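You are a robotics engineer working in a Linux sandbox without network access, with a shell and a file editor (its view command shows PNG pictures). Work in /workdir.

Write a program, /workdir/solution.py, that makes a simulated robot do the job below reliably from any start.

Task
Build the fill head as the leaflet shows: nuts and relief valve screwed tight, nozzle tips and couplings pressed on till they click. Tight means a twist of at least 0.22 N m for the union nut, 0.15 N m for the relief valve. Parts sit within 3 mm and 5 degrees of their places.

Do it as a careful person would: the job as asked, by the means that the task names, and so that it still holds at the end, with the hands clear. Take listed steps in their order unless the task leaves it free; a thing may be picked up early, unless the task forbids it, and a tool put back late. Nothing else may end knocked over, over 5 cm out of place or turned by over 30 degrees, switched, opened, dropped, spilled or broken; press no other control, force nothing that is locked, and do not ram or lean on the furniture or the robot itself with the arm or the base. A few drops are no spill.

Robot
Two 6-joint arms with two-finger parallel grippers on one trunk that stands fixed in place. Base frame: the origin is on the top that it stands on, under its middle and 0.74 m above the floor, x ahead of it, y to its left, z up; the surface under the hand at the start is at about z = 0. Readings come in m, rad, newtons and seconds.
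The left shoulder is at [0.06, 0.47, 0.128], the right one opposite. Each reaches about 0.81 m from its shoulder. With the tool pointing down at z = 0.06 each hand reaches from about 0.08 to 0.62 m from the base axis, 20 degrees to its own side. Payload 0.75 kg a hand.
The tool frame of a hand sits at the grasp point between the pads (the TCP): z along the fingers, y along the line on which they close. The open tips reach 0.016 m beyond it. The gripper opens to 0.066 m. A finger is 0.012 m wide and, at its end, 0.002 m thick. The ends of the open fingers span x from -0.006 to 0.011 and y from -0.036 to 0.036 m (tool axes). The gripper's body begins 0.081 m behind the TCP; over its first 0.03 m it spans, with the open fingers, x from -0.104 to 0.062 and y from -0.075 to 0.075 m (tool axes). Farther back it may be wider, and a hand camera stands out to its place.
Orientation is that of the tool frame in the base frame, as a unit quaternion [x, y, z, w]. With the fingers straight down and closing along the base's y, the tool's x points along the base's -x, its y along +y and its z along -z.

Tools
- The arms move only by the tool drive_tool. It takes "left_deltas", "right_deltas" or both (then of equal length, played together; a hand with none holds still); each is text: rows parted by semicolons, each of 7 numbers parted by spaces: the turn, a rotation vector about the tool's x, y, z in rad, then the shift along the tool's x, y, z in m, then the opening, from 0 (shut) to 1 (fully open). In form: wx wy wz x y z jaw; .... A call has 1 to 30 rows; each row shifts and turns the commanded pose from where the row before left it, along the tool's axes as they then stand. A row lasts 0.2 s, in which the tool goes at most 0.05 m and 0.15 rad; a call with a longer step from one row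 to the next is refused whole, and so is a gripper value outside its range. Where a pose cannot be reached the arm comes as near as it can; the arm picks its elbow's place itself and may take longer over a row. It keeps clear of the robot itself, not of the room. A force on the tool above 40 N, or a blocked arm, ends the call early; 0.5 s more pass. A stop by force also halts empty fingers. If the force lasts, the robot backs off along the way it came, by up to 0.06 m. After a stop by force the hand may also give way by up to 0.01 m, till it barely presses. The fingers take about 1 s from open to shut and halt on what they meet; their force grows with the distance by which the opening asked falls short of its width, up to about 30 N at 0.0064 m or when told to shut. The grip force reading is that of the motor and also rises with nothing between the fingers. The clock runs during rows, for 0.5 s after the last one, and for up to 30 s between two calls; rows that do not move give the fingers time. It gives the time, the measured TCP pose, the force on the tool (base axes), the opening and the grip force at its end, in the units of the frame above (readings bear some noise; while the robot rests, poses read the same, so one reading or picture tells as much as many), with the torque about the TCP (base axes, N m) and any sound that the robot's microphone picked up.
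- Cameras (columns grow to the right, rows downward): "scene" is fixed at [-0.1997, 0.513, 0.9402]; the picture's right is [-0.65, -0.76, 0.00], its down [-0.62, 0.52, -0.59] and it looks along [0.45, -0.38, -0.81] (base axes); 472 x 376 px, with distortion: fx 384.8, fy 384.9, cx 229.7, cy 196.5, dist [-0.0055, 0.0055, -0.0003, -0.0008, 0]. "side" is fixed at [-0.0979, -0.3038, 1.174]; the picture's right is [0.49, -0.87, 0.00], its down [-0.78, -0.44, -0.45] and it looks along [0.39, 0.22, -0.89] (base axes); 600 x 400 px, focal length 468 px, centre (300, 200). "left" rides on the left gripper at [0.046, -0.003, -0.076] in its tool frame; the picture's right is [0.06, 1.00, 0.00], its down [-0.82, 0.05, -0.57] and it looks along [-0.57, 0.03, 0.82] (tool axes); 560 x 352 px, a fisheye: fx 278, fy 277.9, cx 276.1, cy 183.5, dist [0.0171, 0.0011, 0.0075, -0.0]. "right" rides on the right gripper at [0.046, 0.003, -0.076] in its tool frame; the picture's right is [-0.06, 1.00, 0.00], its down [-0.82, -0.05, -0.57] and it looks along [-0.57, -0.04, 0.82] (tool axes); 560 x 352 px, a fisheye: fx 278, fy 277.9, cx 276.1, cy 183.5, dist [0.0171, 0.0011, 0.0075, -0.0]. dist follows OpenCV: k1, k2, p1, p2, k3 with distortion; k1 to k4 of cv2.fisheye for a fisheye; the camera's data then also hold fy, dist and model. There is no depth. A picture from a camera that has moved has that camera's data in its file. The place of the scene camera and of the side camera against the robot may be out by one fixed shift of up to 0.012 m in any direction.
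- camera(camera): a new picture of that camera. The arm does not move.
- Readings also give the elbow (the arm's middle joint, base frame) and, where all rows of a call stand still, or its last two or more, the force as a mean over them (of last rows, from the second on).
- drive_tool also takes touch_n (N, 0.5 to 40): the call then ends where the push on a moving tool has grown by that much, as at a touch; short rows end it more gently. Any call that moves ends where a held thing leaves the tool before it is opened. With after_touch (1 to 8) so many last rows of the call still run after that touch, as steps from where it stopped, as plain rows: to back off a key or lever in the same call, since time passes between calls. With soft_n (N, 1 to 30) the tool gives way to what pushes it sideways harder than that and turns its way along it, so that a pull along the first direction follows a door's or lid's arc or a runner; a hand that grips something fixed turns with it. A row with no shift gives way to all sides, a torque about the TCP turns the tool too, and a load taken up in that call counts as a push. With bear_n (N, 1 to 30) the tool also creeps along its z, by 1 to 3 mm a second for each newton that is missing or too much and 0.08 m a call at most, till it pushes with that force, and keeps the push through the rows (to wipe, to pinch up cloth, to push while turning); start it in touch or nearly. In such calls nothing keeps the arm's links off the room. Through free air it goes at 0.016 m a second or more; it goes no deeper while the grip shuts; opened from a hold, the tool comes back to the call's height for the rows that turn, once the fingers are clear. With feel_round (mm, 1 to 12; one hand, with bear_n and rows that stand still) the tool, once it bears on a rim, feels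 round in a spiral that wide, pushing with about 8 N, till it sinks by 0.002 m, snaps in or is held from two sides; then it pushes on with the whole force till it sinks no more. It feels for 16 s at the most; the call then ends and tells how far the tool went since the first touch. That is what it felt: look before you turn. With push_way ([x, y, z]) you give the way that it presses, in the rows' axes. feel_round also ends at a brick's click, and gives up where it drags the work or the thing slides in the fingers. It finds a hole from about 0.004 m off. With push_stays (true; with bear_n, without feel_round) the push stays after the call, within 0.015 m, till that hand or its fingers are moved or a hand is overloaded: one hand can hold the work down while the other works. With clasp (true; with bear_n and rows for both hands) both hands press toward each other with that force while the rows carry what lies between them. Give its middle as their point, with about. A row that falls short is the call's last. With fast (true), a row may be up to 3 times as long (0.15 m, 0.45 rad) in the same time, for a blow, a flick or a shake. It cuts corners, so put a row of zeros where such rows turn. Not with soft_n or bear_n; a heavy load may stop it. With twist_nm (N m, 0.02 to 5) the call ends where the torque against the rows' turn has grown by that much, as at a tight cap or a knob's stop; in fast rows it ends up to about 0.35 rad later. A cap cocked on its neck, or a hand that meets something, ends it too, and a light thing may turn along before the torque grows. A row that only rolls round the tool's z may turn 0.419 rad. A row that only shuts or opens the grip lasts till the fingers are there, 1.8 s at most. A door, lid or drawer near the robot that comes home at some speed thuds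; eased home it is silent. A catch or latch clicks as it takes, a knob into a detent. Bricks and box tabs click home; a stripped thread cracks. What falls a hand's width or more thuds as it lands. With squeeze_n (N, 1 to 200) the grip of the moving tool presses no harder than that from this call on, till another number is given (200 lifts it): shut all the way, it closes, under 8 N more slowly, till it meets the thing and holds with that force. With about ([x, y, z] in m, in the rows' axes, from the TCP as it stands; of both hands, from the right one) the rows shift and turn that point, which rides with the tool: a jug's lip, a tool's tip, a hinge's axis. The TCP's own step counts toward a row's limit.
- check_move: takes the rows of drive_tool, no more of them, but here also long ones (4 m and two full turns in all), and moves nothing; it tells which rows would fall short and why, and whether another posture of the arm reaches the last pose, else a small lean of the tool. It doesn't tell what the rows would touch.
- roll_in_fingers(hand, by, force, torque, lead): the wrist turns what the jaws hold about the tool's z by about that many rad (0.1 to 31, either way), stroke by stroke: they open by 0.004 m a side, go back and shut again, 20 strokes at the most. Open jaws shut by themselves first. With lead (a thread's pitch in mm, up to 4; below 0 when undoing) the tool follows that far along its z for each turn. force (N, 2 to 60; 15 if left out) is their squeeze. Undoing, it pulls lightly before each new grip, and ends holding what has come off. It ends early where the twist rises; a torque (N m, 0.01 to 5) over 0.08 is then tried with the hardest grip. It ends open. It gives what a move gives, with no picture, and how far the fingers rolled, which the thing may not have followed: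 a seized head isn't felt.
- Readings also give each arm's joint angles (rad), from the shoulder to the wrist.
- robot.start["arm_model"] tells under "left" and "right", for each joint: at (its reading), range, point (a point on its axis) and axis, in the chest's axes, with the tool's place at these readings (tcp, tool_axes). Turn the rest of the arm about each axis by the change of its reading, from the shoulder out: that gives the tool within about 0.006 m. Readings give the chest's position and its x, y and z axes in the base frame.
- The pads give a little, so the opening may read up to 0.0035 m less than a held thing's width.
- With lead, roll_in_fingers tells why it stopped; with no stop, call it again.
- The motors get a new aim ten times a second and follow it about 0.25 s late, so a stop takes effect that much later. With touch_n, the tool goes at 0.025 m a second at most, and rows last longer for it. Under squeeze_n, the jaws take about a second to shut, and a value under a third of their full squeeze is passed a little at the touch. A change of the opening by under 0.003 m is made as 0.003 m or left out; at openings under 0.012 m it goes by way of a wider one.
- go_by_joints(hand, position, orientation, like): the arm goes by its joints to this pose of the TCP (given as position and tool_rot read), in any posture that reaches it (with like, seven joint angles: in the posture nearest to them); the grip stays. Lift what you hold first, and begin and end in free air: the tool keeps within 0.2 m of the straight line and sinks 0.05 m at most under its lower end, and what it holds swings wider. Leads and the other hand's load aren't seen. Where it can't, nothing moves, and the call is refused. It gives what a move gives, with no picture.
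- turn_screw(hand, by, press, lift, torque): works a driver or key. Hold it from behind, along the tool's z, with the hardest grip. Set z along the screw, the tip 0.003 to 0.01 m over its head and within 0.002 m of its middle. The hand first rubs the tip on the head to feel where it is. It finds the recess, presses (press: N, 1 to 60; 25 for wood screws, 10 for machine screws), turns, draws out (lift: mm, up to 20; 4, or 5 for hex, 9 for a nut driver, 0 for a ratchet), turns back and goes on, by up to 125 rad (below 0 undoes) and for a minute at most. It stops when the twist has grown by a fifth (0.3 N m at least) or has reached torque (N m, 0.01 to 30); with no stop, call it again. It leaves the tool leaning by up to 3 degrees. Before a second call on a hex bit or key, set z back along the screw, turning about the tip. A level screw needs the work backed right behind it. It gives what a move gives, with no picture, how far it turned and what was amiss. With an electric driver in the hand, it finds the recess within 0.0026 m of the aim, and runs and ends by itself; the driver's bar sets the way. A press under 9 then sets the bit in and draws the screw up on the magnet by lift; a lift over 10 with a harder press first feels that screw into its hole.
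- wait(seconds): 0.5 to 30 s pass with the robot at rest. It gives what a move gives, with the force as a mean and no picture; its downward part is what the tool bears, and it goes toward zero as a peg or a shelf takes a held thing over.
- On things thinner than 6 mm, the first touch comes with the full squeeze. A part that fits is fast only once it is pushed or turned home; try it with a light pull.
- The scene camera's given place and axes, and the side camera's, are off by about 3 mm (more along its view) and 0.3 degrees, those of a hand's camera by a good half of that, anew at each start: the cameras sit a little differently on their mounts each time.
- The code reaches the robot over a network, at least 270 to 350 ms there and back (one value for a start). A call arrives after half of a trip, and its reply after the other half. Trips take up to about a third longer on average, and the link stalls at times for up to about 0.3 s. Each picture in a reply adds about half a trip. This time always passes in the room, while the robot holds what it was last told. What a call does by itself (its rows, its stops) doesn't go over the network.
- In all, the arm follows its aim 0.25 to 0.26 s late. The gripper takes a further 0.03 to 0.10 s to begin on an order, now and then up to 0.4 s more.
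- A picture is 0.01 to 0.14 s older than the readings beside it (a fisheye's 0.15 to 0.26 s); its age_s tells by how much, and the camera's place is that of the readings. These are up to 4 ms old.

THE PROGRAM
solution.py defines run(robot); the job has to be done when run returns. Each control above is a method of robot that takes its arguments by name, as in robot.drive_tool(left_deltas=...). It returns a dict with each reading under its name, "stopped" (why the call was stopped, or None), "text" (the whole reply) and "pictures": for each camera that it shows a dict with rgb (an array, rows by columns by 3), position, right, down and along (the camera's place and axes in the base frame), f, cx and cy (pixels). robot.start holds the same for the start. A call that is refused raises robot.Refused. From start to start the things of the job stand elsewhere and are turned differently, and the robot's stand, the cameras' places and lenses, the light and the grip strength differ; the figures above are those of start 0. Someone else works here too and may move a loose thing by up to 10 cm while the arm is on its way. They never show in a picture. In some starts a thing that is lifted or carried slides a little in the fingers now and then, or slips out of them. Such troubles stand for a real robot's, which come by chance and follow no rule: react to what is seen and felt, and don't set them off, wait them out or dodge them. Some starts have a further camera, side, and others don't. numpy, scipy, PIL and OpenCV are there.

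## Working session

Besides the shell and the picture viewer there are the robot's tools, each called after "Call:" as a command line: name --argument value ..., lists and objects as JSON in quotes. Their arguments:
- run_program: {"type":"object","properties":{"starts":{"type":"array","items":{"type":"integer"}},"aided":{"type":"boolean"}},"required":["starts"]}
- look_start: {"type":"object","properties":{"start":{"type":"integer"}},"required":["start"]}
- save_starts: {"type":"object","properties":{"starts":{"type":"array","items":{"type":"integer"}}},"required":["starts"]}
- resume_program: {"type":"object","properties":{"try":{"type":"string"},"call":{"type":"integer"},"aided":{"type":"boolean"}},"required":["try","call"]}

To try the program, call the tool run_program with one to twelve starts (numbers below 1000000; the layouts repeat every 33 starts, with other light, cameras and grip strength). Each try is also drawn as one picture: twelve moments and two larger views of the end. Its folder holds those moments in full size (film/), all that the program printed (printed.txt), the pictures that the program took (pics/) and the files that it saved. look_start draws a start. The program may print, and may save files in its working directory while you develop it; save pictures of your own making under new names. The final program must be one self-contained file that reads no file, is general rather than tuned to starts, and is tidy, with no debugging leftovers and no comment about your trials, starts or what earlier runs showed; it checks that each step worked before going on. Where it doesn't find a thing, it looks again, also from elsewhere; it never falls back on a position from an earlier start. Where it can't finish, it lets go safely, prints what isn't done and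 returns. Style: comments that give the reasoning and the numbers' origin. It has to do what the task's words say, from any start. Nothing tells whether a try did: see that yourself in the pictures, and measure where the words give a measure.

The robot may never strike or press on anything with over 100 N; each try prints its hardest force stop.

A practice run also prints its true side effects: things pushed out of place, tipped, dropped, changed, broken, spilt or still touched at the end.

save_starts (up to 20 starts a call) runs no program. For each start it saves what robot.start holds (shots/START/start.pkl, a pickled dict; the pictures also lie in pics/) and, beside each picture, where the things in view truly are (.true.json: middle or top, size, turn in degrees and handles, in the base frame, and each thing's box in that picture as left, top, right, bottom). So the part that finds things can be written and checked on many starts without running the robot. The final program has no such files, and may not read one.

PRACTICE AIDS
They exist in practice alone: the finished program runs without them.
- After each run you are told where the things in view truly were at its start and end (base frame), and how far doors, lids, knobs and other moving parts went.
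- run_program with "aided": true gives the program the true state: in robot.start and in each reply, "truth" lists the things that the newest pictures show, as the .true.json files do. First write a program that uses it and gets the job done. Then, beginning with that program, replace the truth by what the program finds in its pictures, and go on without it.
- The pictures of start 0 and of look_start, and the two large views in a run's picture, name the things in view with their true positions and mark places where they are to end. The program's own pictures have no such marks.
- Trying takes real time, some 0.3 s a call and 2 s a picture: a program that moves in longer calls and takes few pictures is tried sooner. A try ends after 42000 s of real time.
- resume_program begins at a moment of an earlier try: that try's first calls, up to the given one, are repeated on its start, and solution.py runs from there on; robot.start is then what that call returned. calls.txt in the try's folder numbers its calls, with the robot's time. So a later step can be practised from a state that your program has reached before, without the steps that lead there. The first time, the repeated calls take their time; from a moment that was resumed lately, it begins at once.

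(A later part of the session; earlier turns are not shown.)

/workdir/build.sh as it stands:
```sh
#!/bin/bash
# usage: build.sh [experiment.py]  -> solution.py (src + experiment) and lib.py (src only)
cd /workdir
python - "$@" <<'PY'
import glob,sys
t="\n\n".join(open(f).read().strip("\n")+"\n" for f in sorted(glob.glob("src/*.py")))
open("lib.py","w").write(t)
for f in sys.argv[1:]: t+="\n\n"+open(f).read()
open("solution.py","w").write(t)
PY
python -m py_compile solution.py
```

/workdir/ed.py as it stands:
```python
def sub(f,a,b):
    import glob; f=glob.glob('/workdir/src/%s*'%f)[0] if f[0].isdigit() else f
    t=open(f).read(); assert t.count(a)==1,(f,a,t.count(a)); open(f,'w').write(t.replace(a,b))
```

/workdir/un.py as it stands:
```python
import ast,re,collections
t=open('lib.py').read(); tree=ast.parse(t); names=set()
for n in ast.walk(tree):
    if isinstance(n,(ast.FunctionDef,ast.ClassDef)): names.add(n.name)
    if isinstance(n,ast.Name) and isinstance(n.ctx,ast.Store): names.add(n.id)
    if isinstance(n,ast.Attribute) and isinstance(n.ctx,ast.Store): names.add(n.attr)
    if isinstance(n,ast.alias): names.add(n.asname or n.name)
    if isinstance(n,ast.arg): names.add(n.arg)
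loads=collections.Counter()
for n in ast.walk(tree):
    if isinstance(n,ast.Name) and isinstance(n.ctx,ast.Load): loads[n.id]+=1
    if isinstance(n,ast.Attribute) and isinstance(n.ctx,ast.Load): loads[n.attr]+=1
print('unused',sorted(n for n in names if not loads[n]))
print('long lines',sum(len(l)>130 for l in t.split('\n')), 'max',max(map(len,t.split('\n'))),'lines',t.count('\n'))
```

```bash
cd /workdir && cat src/30_camera.py src/45_space.py; sed -n 1,74p src/35_plan.py
```

```text
# --------------------------------------------------------------------------
# Hand camera pictures, and fitting a model's edges to them.
# --------------------------------------------------------------------------

# Corners of the finger on the tool's +y side, y counted from the pad at the tip.
FINGER = MM * np.array([[-1.5, 0, 15.7], [8.7, 0, 15.7], [-24.4, 6.2, -48.6], [17.7, 22.4, -30.3],
                        [-1.5, 2, 15.7], [8.7, 2, 15.7], [-19, 23, -30], [17.7, 4.5, -30.3],
                        [-27, 28, -49], [29, 28, -48], [29, 6.2, -48], [-19, 30, -73], [-19, 7, -73],
                        [20, 30, -73], [20, 7, -73]])
FULL_OPENING = 66.1 * MM


def finger_corners(width, side):
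    return (FINGER + width / 2 * Y) * [1, side, 1]


def finger_edges(width):
    """The edges near the fingers' ends that the hand camera sees against the room."""
    found = []
    for side in (1, -1):
        far_tip, near_tip, inner, outer = finger_corners(width, side)[:4]
        found += [line_edge(far_tip, (far_tip + inner) / 2, -side * Y, DARK, 2 * MM),
                  line_edge(far_tip, near_tip, -side * Y, DARK, 1.5 * MM),
                  line_edge(near_tip, 0.3 * near_tip + 0.7 * outer, Z, DARK, 2.5 * MM)]
    return np.vstack(found)


def picture_pose(picture):
    u, _, v = np.linalg.svd(np.array([picture["right"], picture["down"], picture["along"]], float).T)
    return frame(u @ v, picture["position"])


def sample(image, uv):
    flat = uv.astype(np.float32).reshape(len(uv), -1, 2)
    values = cv2.remap(image, flat, None, cv2.INTER_LINEAR, borderMode=cv2.BORDER_REPLICATE)
    return values.reshape(uv.shape[:-1] + image.shape[2:])


class View:
    """One fisheye picture. pose is the camera's in the room, mount its pose in the tool."""

    def __init__(self, picture, pose, mount, width, table_tint):
        self.rgb = picture["rgb"].astype(np.float32)
        self.focal = np.array([picture["f"], picture.get("fy", picture["f"])])
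        self.centre = np.array([picture["cx"], picture["cy"]])
        self.bend = np.r_[np.asarray(picture["dist"])[::-1], 1.0]
        self.pose, self.mount, self.table_tint = pose, mount, table_tint
        rows, columns = self.rgb.shape[:2]
        # The lens leaves the corners black, and an edge needs some pixels on both sides.
        self.lit = np.zeros((rows, columns), np.uint8)
        self.lit[4:-4, 4:-4] = 1
        v, u = np.mgrid[:rows, :columns]
        self.lit[np.hypot(u - columns / 2, v - rows / 2) > 0.53 * columns] = 0
        self.free = self.without(self.lit, self.cover([apply(pose @ invert(mount), finger_corners(width, side))
                                                       for side in (1, -1)]))

    def cover(self, pieces):
        """The pixels that these convex bodies, each given by corners in the room, cover."""
        mask = np.zeros_like(self.lit)
        for corners in pieces:
            if len(corners) < 20:       # the lens bends long edges
                s = np.linspace(0, 0.5, 5)[:, None, None, None]
                corners = (corners[:, None] * s + corners * (1 - s)).reshape(-1, 3)
            cv2.fillConvexPoly(mask, cv2.convexHull(np.round(8 * self.pixels(corners)).astype(np.int32)), 1, shift=3)
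        return mask

    @staticmethod
    def without(mask, covered, margin=2):
        return mask > cv2.dilate(covered, np.ones((2 * margin + 1,) * 2, np.uint8))

    def tint(self):
        """How much greener than red, and than blue, each pixel is, whatever its brightness."""
        level = np.log(cv2.GaussianBlur(self.rgb, (0, 0), 0.7) + 8)
        return level[..., 1:2] - level[..., ::2]

    def foreign(self):
        """0 where a pixel has the table's green, 1 where it is grey or of another colour."""
        return np.clip(((self.table_tint - self.tint()) / [0.2, 0.3]).max(-1), 0, 1)

    def project(self, points):
        r = np.hypot(points[..., 0], points[..., 1]) + 1e-12
        theta = np.minimum(np.arctan2(r, points[..., 2]), 1.7)
        return points[..., :2] * (theta * np.polyval(self.bend, theta ** 2) / r)[..., None] * self.focal + self.centre

    def pixels(self, points):
        """Where points of the room show in the picture."""
        return self.project(apply(invert(self.pose), points))

    def shows(self, uv, mask=None):
        mask = self.free if mask is None else mask
        u, v = np.moveaxis(np.clip(np.round(uv), 0, np.array(mask.shape[::-1]) - 1).astype(int), -1, 0)
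        return mask[v, u] > 0


class Fit:
    """The pose of a model that best explains the picture, given a guess and its spread.

    guess is the model's pose in the camera, covariance that of a twist in the model's axes,
    and edges_from(eye) lists the edges to be seen from a point given in those axes.
    """

    NOISE = 3.0      # grey levels a pixel: a weaker step may be the grain of the picture

    def __init__(self, view, guess, covariance, edges_from, mask=None):
        self.view, self.guess, self.edges_from, self.mask = view, guess, edges_from, mask
        self.prior = np.linalg.inv(covariance)
        self.twist, self.covariance, self.pose = np.zeros(6), covariance, guess
        self.matched, self.share, self.quality, self.merit = 0, 0.0, 0.0, -np.inf
        edges, uv, normals, slopes = self.in_view(guess)
        self.count = len(edges)
        if len(edges) < 8:
            return
        doubt = np.sqrt(np.percentile(np.einsum("ni,ij,nj->n", slopes, covariance, slopes), 80))
        if doubt < 1.5:
            self.refine(np.zeros(6), (4, 3, 2))
            return
        for start in self.starts(edges, normals, covariance, doubt):
            self.refine(start, (np.clip(doubt, 4, 12), np.clip(doubt / 2, 3, 6), 3, 2, 2))

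    def in_view(self, pose):
        """The visible edge samples, their pixels and normals, and how a twist moves them."""
        edges = self.edges_from(invert(pose)[:3, 3])
        uv = self.view.project(apply(pose, edges[:, :3]))
        seen = self.view.shows(uv, self.mask)
        edges, uv = edges[seen], uv[seen]
        points = edges[:, :3]
        flow = (self.view.project(apply(pose, points[:, None] + 1e-5 * np.eye(3))) - uv[:, None]) / 1e-5
        normals = unit(np.einsum("ni,nij->nj", edges[:, 3:6], flow))[:, ::-1] * [1, -1]
        shift = np.einsum("nij,nj->ni", flow, normals)
        side = np.where((shift * edges[:, 6:9]).sum(1, keepdims=True) < 0, -1, 1)
        return edges, uv, normals * side, np.c_[np.cross(points, shift), shift] * side

    @staticmethod
    def strength(change, colour):
        """How strongly a change of colour (inner minus outer side) is of the wanted kind."""
        return np.where(colour.any(-1), (change * colour).sum(-1), np.maximum(norm(change) / 1.7, change @ NOT_GREEN))

    def starts(self, edges, normals, covariance, doubt, tries=1500):
        """The few best of many poses drawn from the spread, judged on a blurred picture."""
        blur = float(np.clip(doubt / 4, 1, 5))
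        image = cv2.GaussianBlur(self.view.rgb, (0, 0), blur)
        every = slice(None, None, max(1, len(edges) // 70))
        edges, normals = edges[every], normals[every]
        twists = np.random.default_rng(0).normal(0, 1.2, (tries, 6)) @ np.linalg.cholesky(covariance).T
        turns = Rotation.from_rotvec(twists[:, :3]).as_matrix()
        uv = self.view.project(apply(self.guess, edges[:, :3] @ turns.transpose(0, 2, 1) + twists[:, None, 3:]))
        step = self.strength(sample(image, uv - blur * normals) - sample(image, uv + blur * normals), edges[:, 9:])
        score = np.where(self.view.shows(uv, self.mask), np.tanh(step / 25), 0.2).sum(1)
        return [np.zeros(6)] + list(twists[np.argsort(-score)[:4]])

    def search(self, uv, normals, colour, reach):
        """The offset along each normal of the best edge within reach, and its strength."""
        s = np.arange(-round(reach) - 1, round(reach) + 1.1, 0.5)
        line = uv[:, None] + normals[:, None] * s[:, None]
        across = normals[:, None, ::-1] * [1, -1]
        values = sum(sample(self.view.rgb, line + k * across) for k in (-1, 0, 1)) / 3
        change = cv2.GaussianBlur(values[:, :-2] - values[:, 2:], (5, 1), 1.0)
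        step, s, k = self.strength(change, colour[:, None]), s[1:-1], np.arange(len(uv))
        peak = (step[:, 1:-1] >= step[:, :-2]) & (step[:, 1:-1] > step[:, 2:])
        merit = np.sqrt(np.maximum(step[:, 1:-1], 0)) * peak * np.exp(-0.5 * (s[1:-1] / reach) ** 2)
        i = merit.argmax(1) + 1
        before, top, after = step[k, i - 1], step[k, i], step[k, i + 1]
        fine = np.clip(0.5 * (before - after) / np.minimum(before - 2 * top + after, -1e-6), -1, 1)
        return s[i] + 0.5 * fine, top * peak[k, i - 1]

    def refine(self, twist, reaches):
        pose = self.guess @ from_twist(twist)
        for reach in reaches:
            edges, uv, normals, slopes = self.in_view(pose)
            if len(edges) < 8:
                return
            offset, step = self.search(uv, normals, edges[:, 9:], reach)
            # Samples scatter by 0.3 pixel, and neighbours share their errors.
            trust = np.clip(step / self.NOISE - 1, 0, 1) / (0.3 ** 2 * (1 + len(edges) / 25))
            move = np.zeros(6)
            for softness in np.geomspace(reach, max(0.9, reach / 4), 5):
                weight = trust / (1 + ((offset - slopes @ move) / softness) ** 2) ** 2
                information = slopes.T @ (slopes * weight[:, None]) + self.prior
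                move = np.linalg.solve(information, slopes.T @ (weight * offset) - self.prior @ twist)
            pose = pose @ from_twist(move)
            twist = to_twist(invert(self.guess) @ pose)
        miss = offset - slopes @ move
        quality = np.tanh(step / (3 * self.NOISE)) * np.exp(-0.5 * (miss / 0.7) ** 2)
        merit = (quality - 0.25).sum() - 0.5 * twist @ self.prior @ twist
        if merit > self.merit:
            good = (abs(miss) < 1) & (step > 1.5 * self.NOISE)
            self.merit, self.matched, self.share, self.quality = merit, good.sum(), good.mean(), quality.mean()
            self.twist, self.pose, self.covariance = twist, pose, np.linalg.inv(information)

    def correct(self, covariance, sensitivity=np.eye(6)):
        """The change and the new covariance of a state that had this share in the guess and its spread."""
        gain = covariance @ sensitivity.T @ self.prior
        return gain @ self.twist, covariance - gain @ (np.linalg.inv(self.prior) - self.covariance) @ gain.T

    def surprise(self):
        """How many standard deviations the pose found lies from the guess."""
        return np.sqrt(self.twist @ self.prior @ self.twist)


# --------------------------------------------------------------------------
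# Free space.
# --------------------------------------------------------------------------

# Behind the fingers, in tool axes: their rail, the fisheye on its bracket, a second
# camera's housing, and motor with wrist. Last the forearm, in its own axes.
HAND_BODY = [Hull(Box(*ends).corners) for ends in (
    ((-20, -77, -104), (30, 77, -79)), ((-40, -50, -125), (30, 50, -85)), ((30, -12, -110), (62, 12, -72)),
    ((-124, -24, -140), (-30, 24, -92)), ((-36, -42, -230), (42, 42, -100)))]
FOREARM_BODY = Hull(Box((-32, -40, -300), (32, 40, 30)).corners)
POLE = Turned([(60, 0), (60, 45), (40, 45), (40, 600)])
ARM_BASE, BASE_BOX = Turned([(103, 0), (103, 8), (72, 79), (42, 79), (42, 190)]), Box((-195, -52, 0), (-60, 52, 65))
# The other arm, roughly: upper arm, forearm and hand, each in its own axes.
LIMBS = Box((-40, -50, 0), (90, 50, 340)), Box((-40, -50, 0), (40, 50, 300)), Box((-125, -80, -230), (65, 80, 20))


@lru_cache(None)
def hand_hulls(width_mm):
    return [Hull(finger_corners(width_mm * MM, side)) for side in (1, -1)] + HAND_BODY


class Space:
    """Tells how near an arm comes to a set of bodies and to the table."""

    FAR = 30 * MM

    def __init__(self, bodies, floor=0.0):
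        self.columns, self.floor = np.vstack([body.skin() for body in bodies]).T.copy(), floor
        self.squares = (self.columns ** 2).sum(0)

    def around(self, T, z):
        """The points within 0.2 m of a place on a frame's z axis, as columns in that frame's axes."""
        centre = T[:3, 3] + z * T[:3, 2]
        near = self.squares - 2 * centre @ self.columns < 0.2 ** 2 - centre @ centre
        return T[:3, :3].T @ (self.columns.compress(near, 1) - T[:3, 3:])

    def gaps(self, arm, q, width, load=None):
        """The gaps to the bodies, to the table and to where the robot may bar the hand.

        load is a hull that rides with the tool. The fingertips may come close to the table.
        """
        _, _, wrist, tool = (shifted(T, arm.state[arm.BASE]) for T in arm.links(q + arm.state[arm.OFFSETS]))
        hand = hand_hulls(round(width / MM))
        hulls, points = hand + ([load] if load else []), self.around(tool, -0.08)
        heights = [(hull.corners @ tool[2, :3]).min() + tool[2, 3] - self.floor for hull in hulls]
        gap = FOREARM_BODY.gap(self.around(wrist, -0.13), self.FAR)
        for hull in hulls:
            gap = hull.gap(points, gap)
        return np.array([gap, min(min(heights[:2]) + 5 * MM, *heights[2:]), arm.berth(q) - BERTH_DOUBT])

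    def passes(self, arm, path, width, load, margin):
        """Whether the joint path keeps the margin; near its ends, only as much as they have."""
        first, last = (self.gaps(arm, q, width, load) - 2 * MM for q in (path[0], path[-1]))
        for a, b in zip(path, path[1:]):
            count = 1 + int(sweep(b - a) / 0.03)
            for q in np.linspace(a, b, count, endpoint=False)[::-1]:
                needed = np.minimum(first + 5 * margin * sweep(q - path[0]), last + 5 * margin * sweep(q - path[-1]))
                if (self.gaps(arm, q, width, load) < np.minimum(needed, [margin, margin, margin / 4])).any():
                    return False
        return True

    def route(self, arm, goal, width, load, rng, margin=20 * MM):
        """Joint values that lead to the goal: straight if that is free, else over the top."""
        start = arm.q
        if self.passes(arm, [start, goal], width, load, margin):
            return [goal]
        lifts = [(0.05, 0), (0.1, 0), (0.1, 0.08), (0.18, 0.03), (0.26, 0.05), (0.26, 0.18)]
        for attempt in range(120):
            up, back = lifts[attempt % len(lifts)]
            vias = [raised(arm, start, up, back), raised(arm, goal, up, back)]
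            if attempt >= len(lifts):
                detour = np.mean(vias, 0) + rng.normal(0, 1, 6) * [0.3, 0.25, 0.25, 0.3, 0.3, 0.6]
                vias = [vias[0]] * rng.integers(2) + [np.clip(detour, LOWEST, HIGHEST)] + [vias[1]] * rng.integers(2)
            if self.passes(arm, [start, *vias, goal], width, load, margin * (1 - attempt / 140)):
                return [*vias, goal]
        raise Trouble("no free way for the " + arm.side + " arm")


def sweep(change):
    """About how far any point of the hand goes for this change of the joints."""
    return norm(change * [0.55, 0.55, 0.4, 0.17, 0.22, 0.13])


def raised(arm, q, up, back):
    """The posture with the wrist higher and drawn back, and the tool turned as little as may be."""
    T = arm.forward(q)
    wrist = T[:3, 3] - HAND * T[:3, 2] - arm.shoulder
    height = min(wrist[2] + up, max(wrist[2], 0.46))
    out = np.clip(norm(wrist[:2]) - back, min(norm(wrist[:2]), 0.25), np.sqrt(0.59 ** 2 - height ** 2))
    lifted = arm.inverse(shifted(T, np.r_[unit(wrist[:2]) * out, height] - wrist))
    return q if lifted is None else np.clip(lifted, LOWEST, HIGHEST)
# --------------------------------------------------------------------------
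# Finding things: the pictures are laid over each other in a plan of the table.
# --------------------------------------------------------------------------

class Plan:
    """The table from above, at the height of the parts' middles, averaged over the views."""

    STEP, HEIGHT = 2 * MM, 14 * MM

    def __init__(self, views, known, low=(-0.08, -0.74), high=(0.72, 0.64)):
        self.low = np.array(low)
        x, y = np.meshgrid(*(np.arange(a, b, self.STEP) for a, b in zip(low, high)), indexing="ij")
        self.points = np.stack([x, y, 0 * x + self.HEIGHT], -1)
        total = np.zeros(x.shape + (5,))
        for view in views:
            hidden = view.cover([piece for body in known for piece in body.pieces()])
            uv = view.pixels(self.points)
            # Views from straight above have the least parallax.
            weight = unit(view.pose[:3, 3] - self.points)[..., 2] ** 6 * view.shows(uv, view.free > hidden)
            layers = np.dstack([view.rgb, view.foreign(), np.ones(hidden.shape)]).astype(np.float32)
            total += weight[..., None] * np.dstack([sample(layers[..., :4], uv), np.ones(x.shape)])
        self.seen = total[..., 4] > 0.03
        mean = total / (total[..., 4:] + 1e-6)
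        self.rgb, foreign = mean[..., :3], mean[..., 3]
        # Glare pales the table; what is not table stands out from that.
        glare = cv2.medianBlur(np.uint8(255 * np.minimum(foreign, 0.6) * self.seen), 51) / 255
        self.taken = self.seen & (foreign > 0.55 + 0.4 * glare)

    def cells(self, points):
        return np.clip(np.round((points[..., :2] - self.low) / self.STEP), 0, np.array(self.seen.shape) - 1).astype(np.int32)

    def relief(self, bodies):
        """The height of the highest of these bodies over each cell."""
        heights = np.zeros(self.seen.shape, np.float32)
        for piece in sorted((piece for body in bodies for piece in body.pieces()), key=lambda piece: piece[:, 2].max()):
            cv2.fillConvexPoly(heights, cv2.convexHull(self.cells(piece[:, :2])[:, ::-1].copy()), float(piece[:, 2].max()))
        return heights

    def blobs(self, least):
        """The masks of the things in the plan, less their parts that are narrower than least."""
        holes, _ = label(~self.taken)
        solid = self.taken | (np.bincount(holes.ravel())[holes] * self.STEP ** 2 < 900 * MM ** 2)
        disc = cv2.getStructuringElement(cv2.MORPH_ELLIPSE, (round(least / self.STEP) | 1,) * 2)
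        labels, count = label(cv2.morphologyEx(np.uint8(solid), cv2.MORPH_OPEN, disc, borderValue=0))
        return [blob for k in range(count) if (blob := labels == k + 1).sum() * self.STEP ** 2 > 130 * MM ** 2]

    def strike(self, pose, length, width):
        """Leave a rectangle out of the further search."""
        inside = (abs(apply(invert(pose), self.points)[..., :2]) < np.array([length, width]) / 2 + self.STEP).all(-1)
        self.seen[inside] = self.taken[inside] = False

    def rectangle(self, blob):
        """The pose (x along its length) and the sides of the least rectangle round a blob."""
        corners = cv2.boxPoints(cv2.minAreaRect(np.float32(self.points[blob][:, :2])))
        short, long = sorted(corners[[1, 3]] - corners[0], key=norm)
        return frame(rot_z(heading(long)), np.r_[corners.mean(0), 0]), norm(long), norm(short)

    def hue(self, blob):
        """The name of a blob's colour, judged against the table round it."""
        table = np.median(self.rgb[binary_dilation(blob, iterations=12) & self.seen & ~self.taken], 0)
        colour = np.median(self.rgb[binary_erosion(blob)], 0)
        red, _, blue = np.log((colour + 8) / (colour[1] + 8)) - np.log((table + 8) / (table[1] + 8)) - [0.23, 0, 0.13]
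        return "blue" if blue - red > 0.45 else "grey" if red - blue < 0.45 else "brass" if red < -0.55 * blue else "orange"

    def apart(self, blob):
        """Whether bare table is seen round most of a blob."""
        ring = binary_dilation(np.pad(blob, 4), iterations=4) & ~binary_dilation(np.pad(blob, 4))
        return np.pad(self.seen & ~self.taken, 4)[ring].mean() > 0.4

    def guesses(self, blob, kind):
        """The resting poses of this kind of part, with how well each one's outline matches the blob."""
        points = self.points[blob][:, :2]
        centre = points.mean(0)
        cells = tuple(np.clip(np.round((points - centre) / self.STEP).astype(int) + 40, 0, 80).T)
```

```bash
cd /workdir && sed -n 1,127p src/20_shapes.py
```

```text
# --------------------------------------------------------------------------
# Shapes. All sizes are measured from hand camera pictures, in mm.
# --------------------------------------------------------------------------

# An edge shows best in one mix of red, green and blue, higher on its inner side.
# Steel takes the look of what it mirrors, so there any change of colour counts.
BRIGHT, DARK, NOT_GREEN = np.array([1.0, 0, 0]), np.array([-0.2, -0.6, -0.2]), np.array([0.8, -1.2, 0.4])
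WARM, BLUE, RED, ANY = np.array([0.8, 0, -0.8]), np.array([-0.6, -0.3, 0.9]), np.array([0.5, -1.2, 0.3]), np.zeros(3)


def edge(points, tangents, outward, colour):
    """Edge samples as rows: point, tangent, a direction to the outer side, colour mix."""
    return np.hstack(np.broadcast_arrays(points, tangents, outward, colour))


def line_edge(a, b, outward, colour, step=4 * MM):
    a, b = np.asarray(a, float), np.asarray(b, float)
    count = max(2, int(norm(b - a) / step))
    s = (np.arange(count)[:, None] + 0.5) / count
    return edge(a + s * (b - a), unit(b - a), np.asarray(outward, float), colour)


def circle_edge(centre, radius, colour, count=20):
    a = np.arange(count) * 2 * np.pi / count
    radial = np.c_[np.cos(a), np.sin(a), 0 * a]
    return edge(centre + radius * radial, np.cross(Z, radial), radial, colour)


def moved_edges(T, edges):
    R = T[:3, :3].T
    return np.c_[apply(T, edges[:, :3]), edges[:, 3:6] @ R, edges[:, 6:9] @ R, edges[:, 9:]]


class Turned:
    """A solid of revolution about z, from its profile of (radius, height) pairs."""

    def __init__(self, profile, colour=ANY):
        self.profile = np.array(profile, float) * MM
        self.colour = colour
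        self.radius = self.profile[:, 0].max()
        self.length = self.profile[-1, 1]
        pairs = np.c_[self.profile[:-1], self.profile[1:]]
        self.cones = pairs[pairs[:, 3] > pairs[:, 1]]
        self.pieces = [np.vstack([circle_edge(z * Z, r, ANY)[:, :3] for r, z in cone.reshape(2, 2)]) for cone in self.cones]
        rings = [a + s * (b - a) for a, b in zip(self.profile, self.profile[1:])
                 for s in np.linspace(0, 1, 2 + int(norm(b - a) / (8 * MM)))]
        self.rings = np.unique(np.round(rings, 5), axis=0)
        self.skin = np.vstack([circle_edge(z * Z, r, ANY, 8 + int(r / (2 * MM)))[:, :3] for r, z in self.rings])

    def blocks(self, eye, points, grow=0.0):
        """Which of the lines of sight from the eye to the points pass through the solid."""
        d = (points - eye)[:, None]
        r0, z0, r1, z1 = self.cones.T
        dz = np.where(abs(d[..., 2]) < 1e-9, 1e-9, d[..., 2])
        ends = np.array([z0 - grow - eye[2], z1 + grow - eye[2]])[:, None] / dz
        first, last = np.maximum(ends.min(0), 0), np.minimum(ends.max(0), 1)
        slope = (r1 - r0) / (z1 - z0 + 2 * grow)
        r_eye = r0 + grow + slope * (eye[2] - z0 + grow)
        a = (d[..., :2] ** 2).sum(-1) - (slope * dz) ** 2
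        b = d[..., :2] @ eye[:2] - r_eye * slope * dz
        c = eye[:2] @ eye[:2] - r_eye ** 2
        t = np.array([first, last, np.clip(-b / np.maximum(a, 1e-12), first, last)])
        return ((first < last) & ((a * t * t + 2 * b * t + c).min(0) < 0)).any(1)

    def outline(self, eye, step=2 * MM):
        """The edge samples on the silhouette, as seen from the eye."""
        found = [circle_edge(z * Z, r, self.colour, max(10, int(2 * np.pi * r / step))) for r, z in self.profile]
        for r0, z0, r1, z1 in self.cones:
            cosine = (r0 + (r1 - r0) / (z1 - z0) * (eye[2] - z0)) / (norm(eye[:2]) + 1e-9)
            for side in (-1, 1) if abs(cosine) < 1 else ():
                radial = rot_z(heading(eye) + side * np.arccos(cosine)) @ X
                found.append(line_edge(r0 * radial + z0 * Z, r1 * radial + z1 * Z, radial, self.colour, step))
        found = np.vstack(found)
        sight = found[:, :3] - eye
        normal = unit(np.cross(sight, found[:, 3:6]))
        hit = [self.blocks(eye, eye + 2 * (sight + side * 0.15 * MM * normal)) for side in (1, -1)]
        found[:, 6:9] = np.where(hit[0][:, None], -normal, normal)
        return found[hit[0] != hit[1]]

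    def distance(self, points):
        """How far the points lie outside the solid; below zero inside."""
        r0, z0, r1, z1 = self.cones.T
        z = points[:, 2:]
        out = norm(points[:, :2])[:, None] - (r0 + (r1 - r0) * np.clip((z - z0) / (z1 - z0), 0, 1))
        up = np.maximum(z0 - z, z - z1)
        return (np.hypot(np.maximum(out, 0), np.maximum(up, 0)) + np.minimum(np.maximum(out, up), 0)).min(1)


class Box:
    def __init__(self, low, high):
        self.low, self.high = np.array(low) * MM, np.array(high) * MM
        self.corners = np.array(list(product(*zip(self.low, self.high))))
        self.pieces = [self.corners]
        grid = np.array(list(product(*(np.linspace(a, b, 2 + int((b - a) / (12 * MM)))
                                       for a, b in zip(self.low, self.high)))))
        self.skin = grid[self.distance(grid) > -0.1 * MM]

    def blocks(self, eye, points, grow=0.0):
        d = points - eye
        ends = (np.array([self.low - grow, self.high + grow]) - eye)[:, None] / np.where(abs(d) < 1e-9, 1e-9, d)
        return np.maximum(ends.min(0).max(1), 0) < np.minimum(ends.max(0).min(1), 1)

    def distance(self, points):
        out = np.maximum(self.low - points, points - self.high)
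        return norm(np.maximum(out, 0)) + np.minimum(out.max(1), 0)


class Hull:
    """The convex body round some corners."""

    def __init__(self, corners):
        hull = ConvexHull(corners)
        self.corners = corners[hull.vertices]
        self.planes = np.unique(np.round(hull.equations, 5), axis=0)
        self.low, self.high = corners.min(0), corners.max(0)

    def blocks(self, eye, points, grow=0.0):
        rate, outside = (points - eye) @ self.planes[:, :3].T, self.planes[:, :3] @ eye + self.planes[:, 3] - grow
        crossing = -outside / np.where(abs(rate) < 1e-9, 1e-9, rate)
        return np.where(rate < 0, crossing, 0).max(1, initial=0) < np.where(rate >= 0, crossing, 1).min(1, initial=1)

    def gap(self, columns, far):
        """The least distance from the body of points given as columns, if that is less than far."""
        beyond_box = np.maximum(self.low[:, None] - columns, columns - self.high[:, None]).max(0)
        near = beyond_box < far
        beyond_faces = (self.planes[:, :3] @ columns[:, near] + self.planes[:, 3:]).max(0)
        return np.maximum(beyond_faces, beyond_box[near]).min(initial=far)
```

```bash
cd /workdir && cat > e28.py <<'E'
from ed import sub
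sub('70', '''                return
            except Trouble as trouble:
                print(trouble)


def run''', '''                return
            except (Trouble, self.robot.Refused) as trouble:
                print(trouble)


def run''')
E
python e28.py && ./build.sh && python un.py; cmp solution.py lib.py && echo plain; grep -nE "open\(|pickle|import os|imwrite|truth|start ?[0-9]|trial|run [0-9]" solution.py; md5sum solution.py; rm -rf src_061; cp -r src src_061; cp solution.py final_061.py
```

```text
unused ['_']
long lines 0 max 129 lines 2355
plain
951:    The readings differ from the truth by degrees. A Kalman filter, fed by pictures of the
b6a6757eacadc59fe952574183b3074e  solution.py
```

Call:
run_program --starts '[89,90,91,92,93,97,132,94]'

```text
start 89: the program ran to its end; ended at 2571 s after 1284 calls; force stops 0; side effects: none; picture: runs/061_start89/film.png
truly, at the start (base frame, m): fill tube middle [0.204, 0.293, 0.066], turned -103.0 degrees; can bell middle [0.18, -0.348, 0.015], turned -37.0 degrees; fill tube middle [0.194, 0.249, 0.066], turned -103.0 degrees; can bell middle [0.101, -0.203, 0.015], turned -106.0 degrees; fill tube middle [0.184, 0.205, 0.066], turned -103.0 degrees; can bell middle [0.392, -0.161, 0.015], turned -121.0 degrees; fill tube middle [0.173, 0.162, 0.066], turned -103.0 degrees; can bell middle [0.319, -0.348, 0.015], turned -67.0 degrees; union nut middle [0.388, 0.011, 0.009], turned 83.0 degrees; nozzle tip middle [0.403, -0.526, 0.009], turned 178.0 degrees; union nut middle [-0.029, 0.287, 0.009], turned -74.0 degrees; nozzle tip middle [0.254, -0.315, 0.009], turned -100.0 degrees; union nut middle [0.389, 0.225, 0.009], turned -120.0 degrees; nozzle tip middle [0.389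, -0.383, 0.009], turned 38.0 degrees; union nut middle [0.096, 0.063, 0.009], turned -157.0 degrees; nozzle tip middle [0.358, -0.236, 0.009], turned 116.0 degrees
truly, at the end (base frame, m): fill tube middle [0.232, 0.025, 0.102], turned -126.0 degrees; can bell middle [0.232, -0.045, 0.081], turned -26.0 degrees; fill tube middle [0.232, -0.045, 0.102], turned -105.0 degrees; can bell middle [0.232, -0.184, 0.081], turned -134.0 degrees; fill tube middle [0.232, -0.115, 0.102], turned -168.0 degrees; can bell middle [0.232, -0.115, 0.081], turned -116.0 degrees; fill tube middle [0.232, -0.185, 0.102], turned -122.0 degrees; can bell middle [0.232, 0.025, 0.081], turned 31.0 degrees; union nut middle [0.232, -0.185, 0.057], turned 93.0 degrees; nozzle tip middle [0.232, 0.025, 0.16], turned -109.0 degrees; union nut middle [0.232, 0.025, 0.057], turned -154.0 degrees; nozzle tip middle [0.232, -0.185, 0.16], turned 136.0 degrees; union nut middle [0.232, -0.045, 0.057], turned 69.0 degrees; nozzle tip middle [0.232, -0.045, 0.16], turned 140.0 degrees; union nut middle [0.232, -0.115, 0.057], turned 40.0 degrees; nozzle tip middle [0.232, -0.115, 0.16], turned 149.0 degrees
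union nut 2: the union nut is not where it was
The fill head is complete.

start 90: the program ran to its end; ended at 2892 s after 1355 calls; force stops 0; side effects: none; picture: runs/061_start90/film.png
truly, at the start (base frame, m): fill tube middle [0.372, 0.282, 0.066], turned -115.0 degrees; can bell middle [0.466, -0.209, 0.015], turned -93.0 degrees; fill tube middle [0.353, 0.242, 0.066], turned -115.0 degrees; can bell middle [0.536, -0.375, 0.015], turned -89.0 degrees; fill tube middle [0.334, 0.201, 0.066], turned -115.0 degrees; can bell middle [0.181, -0.281, 0.015], turned -18.0 degrees; fill tube middle [0.315, 0.16, 0.066], turned -115.0 degrees; can bell middle [0.257, -0.5, 0.015], turned -173.0 degrees; union nut middle [0.43, 0.04, 0.009], turned -48.0 degrees; nozzle tip middle [0.29, -0.299, 0.009], turned 56.0 degrees; union nut middle [0.488, -0.03, 0.009], turned 27.0 degrees; nozzle tip middle [0.397, -0.352, 0.009], turned -113.0 degrees; union nut middle [0.094, 0.112, 0.009], turned 14.0 degrees; nozzle tip middle [0.344, -0.322, 0.009], turned 107.0 degrees; union nut middle [0.175, 0.157, 0.009], turned -9.0 degrees; nozzle tip middle [0.436, -0.297, 0.009], turned 178.0 degrees
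truly, at the end (base frame, m): fill tube middle [0.332, 0.025, 0.102], turned -134.0 degrees; can bell middle [0.332, -0.185, 0.081], turned -87.0 degrees; fill tube middle [0.332, -0.045, 0.102], turned -148.0 degrees; can bell middle [0.332, -0.045, 0.081], turned -43.0 degrees; fill tube middle [0.332, -0.115, 0.102], turned -171.0 degrees; can bell middle [0.332, -0.116, 0.081], turned -15.0 degrees; fill tube middle [0.332, -0.185, 0.102], turned -163.0 degrees; can bell middle [0.332, 0.025, 0.081], turned 133.0 degrees; union nut middle [0.332, -0.115, 0.057], turned -131.0 degrees; nozzle tip middle [0.332, -0.115, 0.16], turned -65.0 degrees; union nut middle [0.332, -0.185, 0.057], turned 9.0 degrees; nozzle tip middle [0.332, 0.025, 0.16], turned 144.0 degrees; union nut middle [0.332, 0.025, 0.057], turned 109.0 degrees; nozzle tip middle [0.332, -0.045, 0.16], turned 52.0 degrees; union nut middle [0.332, -0.045, 0.057], turned 25.0 degrees; nozzle tip middle [0.332, -0.185, 0.16], turned 81.0 degrees
union nut 2: the union nut has slipped out of the fingers
can bell 3: the fingers didn't close on the can bell
The fill head is complete.

start 91: the program ran to its end; ended at 3336 s after 1641 calls; force stops 0; side effects: none; picture: runs/061_start91/film.png
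truly, at the start (base frame, m): fill tube middle [0.322, 0.324, 0.066], turned -125.0 degrees; can bell middle [0.295, 0.047, 0.015], turned 41.0 degrees; fill tube middle [0.296, 0.288, 0.066], turned -125.0 degrees; can bell middle [0.486, -0.302, 0.015], turned 49.0 degrees; fill tube middle [0.27, 0.251, 0.066], turned -125.0 degrees; can bell middle [0.37, -0.349, 0.015], turned 78.0 degrees; fill tube middle [0.244, 0.214, 0.066], turned -125.0 degrees; can bell middle [0.152, -0.339, 0.015], turned -9.0 degrees; union nut middle [0.111, -0.077, 0.009], turned 158.0 degrees; nozzle tip middle [0.262, -0.448, 0.009], turned 170.0 degrees; union nut middle [0.159, 0.369, 0.009], turned -74.0 degrees; nozzle tip middle [0.445, -0.411, 0.009], turned -109.0 degrees; union nut middle [0.122, 0.015, 0.009], turned 9.0 degrees; nozzle tip middle [0.121, -0.263, 0.009], turned 63.0 degrees; union nut middle [0.082, 0.131, 0.009], turned -77.0 degrees; nozzle tip middle [0.346, -0.278, 0.009], turned 151.0 degrees
truly, at the end (base frame, m): fill tube middle [0.232, 0.075, 0.102], turned -153.0 degrees; can bell middle [0.232, -0.136, 0.081], turned 95.0 degrees; fill tube middle [0.232, 0.005, 0.102], turned -144.0 degrees; can bell middle [0.232, 0.075, 0.081], turned 7.0 degrees; fill tube middle [0.232, -0.065, 0.102], turned -171.0 degrees; can bell middle [0.231, 0.005, 0.081], turned 121.0 degrees; fill tube middle [0.232, -0.135, 0.102], turned -154.0 degrees; can bell middle [0.231, -0.066, 0.081], turned -6.0 degrees; union nut middle [0.232, -0.135, 0.057], turned -178.0 degrees; nozzle tip middle [0.232, 0.005, 0.16], turned -76.0 degrees; union nut middle [0.232, 0.005, 0.057], turned -106.0 degrees; nozzle tip middle [0.232, 0.075, 0.16], turned -83.0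 degrees; union nut middle [0.232, -0.065, 0.057], turned -13.0 degrees; nozzle tip middle [0.231, -0.065, 0.16], turned 92.0 degrees; union nut middle [0.232, 0.075, 0.057], turned 170.0 degrees; nozzle tip middle [0.232, -0.135, 0.16], turned 42.0 degrees
relief valve: the relief valve has slipped out of the fingers
union nut 2: the union nut has slipped out of the fingers
can bell 1: out of the right arm's reach
can bell 1: the can bell has slipped out of the fingers
can bell 1: the can bell lies another way round
The fill head is complete.

start 92: the program ran to its end; ended at 2825 s after 1410 calls; force stops 1, the hardest at 40 N; side effects: none; picture: runs/061_start92/film.png
truly, at the start (base frame, m): fill tube middle [0.375, 0.366, 0.066], turned -97.0 degrees; can bell middle [0.172, 0.0, 0.015], turned -106.0 degrees; fill tube middle [0.37, 0.322, 0.066], turned -97.0 degrees; can bell middle [0.094, -0.32, 0.015], turned 36.0 degrees; fill tube middle [0.364, 0.277, 0.066], turned -97.0 degrees; can bell middle [0.339, -0.332, 0.015], turned 84.0 degrees; fill tube middle [0.359, 0.232, 0.066], turned -97.0 degrees; can bell middle [0.331, -0.181, 0.015], turned 4.0 degrees; union nut middle [0.411, 0.114, 0.009], turned 88.0 degrees; nozzle tip middle [0.376, -0.024, 0.009], turned 163.0 degrees; union nut middle [0.377, 0.474, 0.009], turned 17.0 degrees; nozzle tip middle [0.467, -0.094, 0.009], turned -47.0 degrees; union nut middle [0.218, 0.326, 0.009], turned -69.0 degrees; nozzle tip middle [0.358, -0.267, 0.009], turned -30.0 degrees; union nut middle [0.26, 0.441, 0.009], turned 2.0 degrees; nozzle tip middle [0.468, -0.044, 0.009], turned -14.0 degrees
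truly, at the end (base frame, m): fill tube middle [0.282, 0.175, 0.102], turned -128.0 degrees; can bell middle [0.282, -0.035, 0.081], turned 129.0 degrees; fill tube middle [0.282, 0.105, 0.102], turned -144.0 degrees; can bell middle [0.282, 0.174, 0.081], turned 59.0 degrees; fill tube middle [0.282, 0.035, 0.102], turned -140.0 degrees; can bell middle [0.282, 0.105, 0.081], turned 144.0 degrees; fill tube middle [0.282, -0.035, 0.102], turned -94.0 degrees; can bell middle [0.282, 0.035, 0.081], turned 14.0 degrees; union nut middle [0.282, -0.035, 0.057], turned 91.0 degrees; nozzle tip middle [0.281, -0.035, 0.16], turned 33.0 degrees; union nut middle [0.282, 0.175, 0.057], turned -94.0 degrees; nozzle tip middle [0.282, 0.035, 0.16], turned -91.0 degrees; union nut middle [0.282, 0.035, 0.057], turned -146.0 degrees; nozzle tip middle [0.282, 0.175, 0.16], turned -74.0 degrees; union nut middle [0.282, 0.105, 0.057], turned -123.0 degrees; nozzle tip middle [0.282, 0.105, 0.16], turned -96.0 degrees
The fill head is complete.

start 93: the program ran to its end; ended at 3246 s after 1431 calls; force stops 1, the hardest at 40 N; side effects: none; picture: runs/061_start93/film.png
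truly, at the start (base frame, m): fill tube middle [0.331, 0.414, 0.066], turned -88.0 degrees; can bell middle [0.354, -0.312, 0.015], turned 4.0 degrees; fill tube middle [0.332, 0.369, 0.066], turned -88.0 degrees; can bell middle [0.159, -0.307, 0.015], turned 1.0 degrees; fill tube middle [0.334, 0.324, 0.066], turned -88.0 degrees; can bell middle [0.485, -0.355, 0.015], turned -64.0 degrees; fill tube middle [0.336, 0.279, 0.066], turned -88.0 degrees; can bell middle [0.366, -0.485, 0.015], turned -138.0 degrees; union nut middle [0.147, 0.071, 0.009], turned 31.0 degrees; nozzle tip middle [0.249, -0.414, 0.009], turned 8.0 degrees; union nut middle [0.322, 0.486, 0.009], turned -56.0 degrees; nozzle tip middle [0.265, -0.201, 0.009], turned 36.0 degrees; union nut middle [0.345, 0.202, 0.009], turned -132.0 degrees; nozzle tip middle [0.281, -0.323, 0.009], turned 61.0 degrees; union nut middle [0.171, 0.271, 0.009], turned -27.0 degrees; nozzle tip middle [0.373, -0.006, 0.009], turned -27.0 degrees
truly, at the end (base frame, m): fill tube middle [0.282, 0.125, 0.102], turned -123.0 degrees; can bell middle [0.281, -0.084, 0.081], turned 45.0 degrees; fill tube middle [0.282, 0.055, 0.102], turned -159.0 degrees; can bell middle [0.282, -0.015, 0.081], turned 6.0 degrees; fill tube middle [0.282, -0.015, 0.102], turned -97.0 degrees; can bell middle [0.281, 0.056, 0.081], turned -12.0 degrees; fill tube middle [0.282, -0.085, 0.102], turned -156.0 degrees; can bell middle [0.282, 0.125, 0.081], turned -27.0 degrees; union nut middle [0.282, -0.085, 0.057], turned 9.0 degrees; nozzle tip middle [0.281, 0.125, 0.16], turned -90.0 degrees; union nut middle [0.282, 0.125, 0.057], turned -122.0 degrees; nozzle tip middle [0.282, -0.015, 0.16], turned -44.0 degrees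; union nut middle [0.282, -0.015, 0.057], turned -66.0 degrees; nozzle tip middle [0.281, 0.055, 0.16], turned -89.0 degrees; union nut middle [0.282, 0.055, 0.057], turned -34.0 degrees; nozzle tip middle [0.282, -0.085, 0.16], turned 44.0 degrees
union nut 3: the union nut is not where it was
nozzle tip 3: the nozzle tip 3 has come off
The fill head is complete.

start 97: the program ran to its end; ended at 3117 s after 1456 calls; force stops 0; side effects: none; picture: runs/061_start97/film.png
truly, at the start (base frame, m): fill tube middle [0.409, 0.293, 0.066], turned -125.0 degrees; can bell middle [0.414, -0.129, 0.015], turned 94.0 degrees; fill tube middle [0.383, 0.256, 0.066], turned -125.0 degrees; can bell middle [0.345, -0.491, 0.015], turned -77.0 degrees; fill tube middle [0.357, 0.219, 0.066], turned -125.0 degrees; can bell middle [0.516, -0.266, 0.015], turned -80.0 degrees; fill tube middle [0.331, 0.183, 0.066], turned -125.0 degrees; can bell middle [0.491, -0.476, 0.015], turned 24.0 degrees; union nut middle [0.155, -0.033, 0.009], turned 174.0 degrees; nozzle tip middle [0.38, -0.416, 0.009], turned 149.0 degrees; union nut middle [0.223, -0.072, 0.009], turned 53.0 degrees; nozzle tip middle [0.476, -0.206, 0.009], turned 176.0 degrees; union nut middle [0.211, 0.159, 0.009], turned -144.0 degrees; nozzle tip middle [0.268, -0.423, 0.009], turned 127.0 degrees; union nut middle [0.12, 0.223, 0.009], turned 117.0 degrees; nozzle tip middle [0.143, -0.274, 0.009], turned 61.0 degrees
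truly, at the end (base frame, m): fill tube middle [0.332, 0.025, 0.102], turned -134.0 degrees; can bell middle [0.332, -0.186, 0.081], turned -21.0 degrees; fill tube middle [0.332, -0.045, 0.102], turned -163.0 degrees; can bell middle [0.332, -0.115, 0.081], turned -30.0 degrees; fill tube middle [0.332, -0.115, 0.102], turned -141.0 degrees; can bell middle [0.331, -0.046, 0.081], turned -32.0 degrees; fill tube middle [0.332, -0.185, 0.102], turned -154.0 degrees; can bell middle [0.332, 0.026, 0.081], turned 93.0 degrees; union nut middle [0.332, -0.115, 0.057], turned 127.0 degrees; nozzle tip middle [0.332, -0.045, 0.16], turned 65.0 degrees; union nut middle [0.332, -0.185, 0.057], turned 88.0 degrees; nozzle tip middle [0.332, -0.186, 0.16], turned 150.0 degrees; union nut middle [0.332, -0.045, 0.057], turned 120.0 degrees; nozzle tip middle [0.332, 0.025, 0.16], turned 121.0 degrees; union nut middle [0.332, 0.025, 0.057], turned 45.0 degrees; nozzle tip middle [0.332, -0.116, 0.16], turned 137.0 degrees
can bell 2: there is no can bell that a hand can bring
The fill head is complete.

start 132: the program ran to its end; ended at 2704 s after 1380 calls; force stops 0; side effects: none; picture: runs/061_start132/film.png
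truly, at the start (base frame, m): fill tube middle [0.319, 0.345, 0.066], turned -92.0 degrees; can bell middle [0.364, -0.358, 0.015], turned 137.0 degrees; fill tube middle [0.318, 0.3, 0.066], turned -92.0 degrees; can bell middle [0.578, -0.431, 0.015], turned -54.0 degrees; fill tube middle [0.316, 0.256, 0.066], turned -92.0 degrees; can bell middle [0.346, -0.628, 0.015], turned -25.0 degrees; fill tube middle [0.314, 0.211, 0.066], turned -92.0 degrees; can bell middle [0.146, -0.215, 0.015], turned 42.0 degrees; union nut middle [0.078, 0.276, 0.009], turned -59.0 degrees; nozzle tip middle [0.31, -0.492, 0.009], turned -25.0 degrees; union nut middle [0.428, 0.018, 0.009], turned -163.0 degrees; nozzle tip middle [0.421, -0.251, 0.009], turned -155.0 degrees; union nut middle [0.587, 0.28, 0.009], turned 36.0 degrees; nozzle tip middle [0.25, -0.299, 0.009], turned -113.0 degrees; union nut middle [0.459, 0.182, 0.009], turned -136.0 degrees; nozzle tip middle [0.476, -0.373, 0.009], turned -123.0 degrees
truly, at the end (base frame, m): fill tube middle [0.332, 0.025, 0.102], turned -119.0 degrees; can bell middle [0.332, -0.185, 0.081], turned 157.0 degrees; fill tube middle [0.332, -0.045, 0.102], turned -156.0 degrees; can bell middle [0.332, -0.045, 0.081], turned -5.0 degrees; fill tube middle [0.332, -0.115, 0.102], turned 8.0 degrees; can bell middle [0.332, 0.025, 0.081], turned 70.0 degrees; fill tube middle [0.332, -0.185, 0.102], turned -169.0 degrees; can bell middle [0.333, -0.115, 0.081], turned 28.0 degrees; union nut middle [0.332, -0.045, 0.057], turned -156.0 degrees; nozzle tip middle [0.331, 0.025, 0.16], turned 63.0 degrees; union nut middle [0.332, -0.185, 0.057], turned 133.0 degrees; nozzle tip middle [0.332, -0.116, 0.16], turned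 28.0 degrees; union nut middle [0.332, 0.025, 0.057], turned -7.0 degrees; nozzle tip middle [0.332, -0.185, 0.16], turned 45.0 degrees; union nut middle [0.332, -0.115, 0.057], turned 100.0 degrees; nozzle tip middle [0.332, -0.045, 0.16], turned 38.0 degrees
The fill head is complete.

start 94: the program ran to its end; ended at 2756 s after 1392 calls; force stops 0; side effects: none; picture: runs/061_start94/film.png
truly, at the start (base frame, m): fill tube middle [0.381, 0.471, 0.066], turned -99.0 degrees; can bell middle [0.118, -0.326, 0.015], turned -89.0 degrees; fill tube middle [0.375, 0.426, 0.066], turned -99.0 degrees; can bell middle [0.422, -0.079, 0.015], turned -54.0 degrees; fill tube middle [0.368, 0.382, 0.066], turned -99.0 degrees; can bell middle [0.362, 0.028, 0.015], turned -67.0 degrees; fill tube middle [0.361, 0.337, 0.066], turned -99.0 degrees; can bell middle [0.424, -0.268, 0.015], turned 153.0 degrees; union nut middle [0.399, 0.135, 0.009], turned 4.0 degrees; nozzle tip middle [0.235, -0.148, 0.009], turned 58.0 degrees; union nut middle [0.398, 0.216, 0.009], turned -158.0 degrees; nozzle tip middle [0.113, -0.007, 0.009], turned -92.0 degrees; union nut middle [0.122, 0.309, 0.009], turned 41.0 degrees; nozzle tip middle [0.229, -0.402, 0.009], turned 15.0 degrees; union nut middle [0.095, 0.233, 0.009], turned -124.0 degrees; nozzle tip middle [0.243, -0.303, 0.009], turned 133.0 degrees
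truly, at the end (base frame, m): fill tube middle [0.282, 0.175, 0.102], turned -156.0 degrees; can bell middle [0.282, 0.175, 0.081], turned -70.0 degrees; fill tube middle [0.282, 0.105, 0.102], turned -141.0 degrees; can bell middle [0.281, 0.035, 0.081], turned -37.0 degrees; fill tube middle [0.282, 0.035, 0.102], turned -156.0 degrees; can bell middle [0.282, -0.036, 0.081], turned -53.0 degrees; fill tube middle [0.282, -0.036, 0.102], turned -93.0 degrees; can bell middle [0.282, 0.104, 0.081], turned 70.0 degrees; union nut middle [0.282, -0.035, 0.057], turned 169.0 degrees; nozzle tip middle [0.282, -0.036, 0.16], turned -64.0 degrees; union nut middle [0.282, 0.035, 0.057], turned -83.0 degrees; nozzle tip middle [0.281, 0.035, 0.16], turned -79.0 degrees; union nut middle [0.282, 0.175, 0.057], turned -74.0 degrees; nozzle tip middle [0.282, 0.175, 0.16], turned -112.0 degrees; union nut middle [0.282, 0.105, 0.057], turned -116.0 degrees; nozzle tip middle [0.282, 0.105, 0.16], turned -96.0 degrees
The fill head is complete.
```

```bash
cd /workdir; ls runs/061_start89 runs/061_start89/film; ls runs/061_start89/pics | tail -4; tail -3 runs/061_start89/calls.txt | cut -c1-300; grep -c "" runs/061_start89/calls.txt; grep -ciE "snap|click" runs/061_*/calls.txt; du -sh runs/061_*
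```

```text
runs/061_start89:
calls.txt
film
film.png
pics
printed.txt
solution.py

runs/061_start89/film:
00_0s.png
01_55s.png
02_150s.png
03_239s.png
04_376s.png
05_578s.png
06_897s.png
07_1104s.png
08_1361s.png
09_1678s.png
10_2300s.png
11_2571s.png
976_right.json
976_right.png
993_right.json
993_right.png
1282 2561.7 s drive_tool
1283 2568.8 s drive_tool
1284 2570.4 s drive_tool
1284
runs/061_start132/calls.txt:0
runs/061_start89/calls.txt:0
runs/061_start90/calls.txt:0
runs/061_start91/calls.txt:0
runs/061_start92/calls.txt:0
runs/061_start93/calls.txt:0
runs/061_start94/calls.txt:0
runs/061_start97/calls.txt:0
75M	runs/061_start132
69M	runs/061_start89
94M	runs/061_start90
98M	runs/061_start91
60M	runs/061_start92
79M	runs/061_start93
65M	runs/061_start94
82M	runs/061_start97
```

```bash
cd /workdir && cat > endv.py <<'E'
# endv.py RUN: for each start the last film frame (cropped) and the last hand picture
import sys,glob,cv2,numpy as np,os,re
out=[]
for d in sorted(glob.glob('runs/%s_start*'%sys.argv[1]),key=lambda d:int(d.split('start')[1])):
    if len(sys.argv)>2 and d.split('start')[1] not in sys.argv[2:]: continue
    f=cv2.imread(sorted(glob.glob(d+'/film/*.png'))[-1])
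    P=sorted(glob.glob(d+'/pics/*.png'),key=lambda p:int(os.path.basename(p).split('_')[0]))
    hsv=cv2.cvtColor(f,cv2.COLOR_BGR2HSV); m=(abs(hsv[...,0].astype(int)-108)<8)&(hsv[...,1]>130)&(hsv[...,2]>50)
    y,x=np.median(np.argwhere(m),0).astype(int); r=58
    c=cv2.resize(cv2.copyMakeBorder(f,r,r,r,r,0)[y:y+2*r,x:x+2*r],(352,352),interpolation=cv2.INTER_CUBIC)
    im=np.hstack([c,cv2.imread(P[-1])]); cv2.putText(im,d.split('_')[-1],(5,20),0,0.7,(0,255,255),2); out.append(im)
if len(out)%2: out.append(0*out[0])
cv2.imwrite('v/m.png',np.vstack([np.hstack(out[i:i+2]) for i in range(0,len(out),2)]))
E
python endv.py 061
```

```text
(no output)
```

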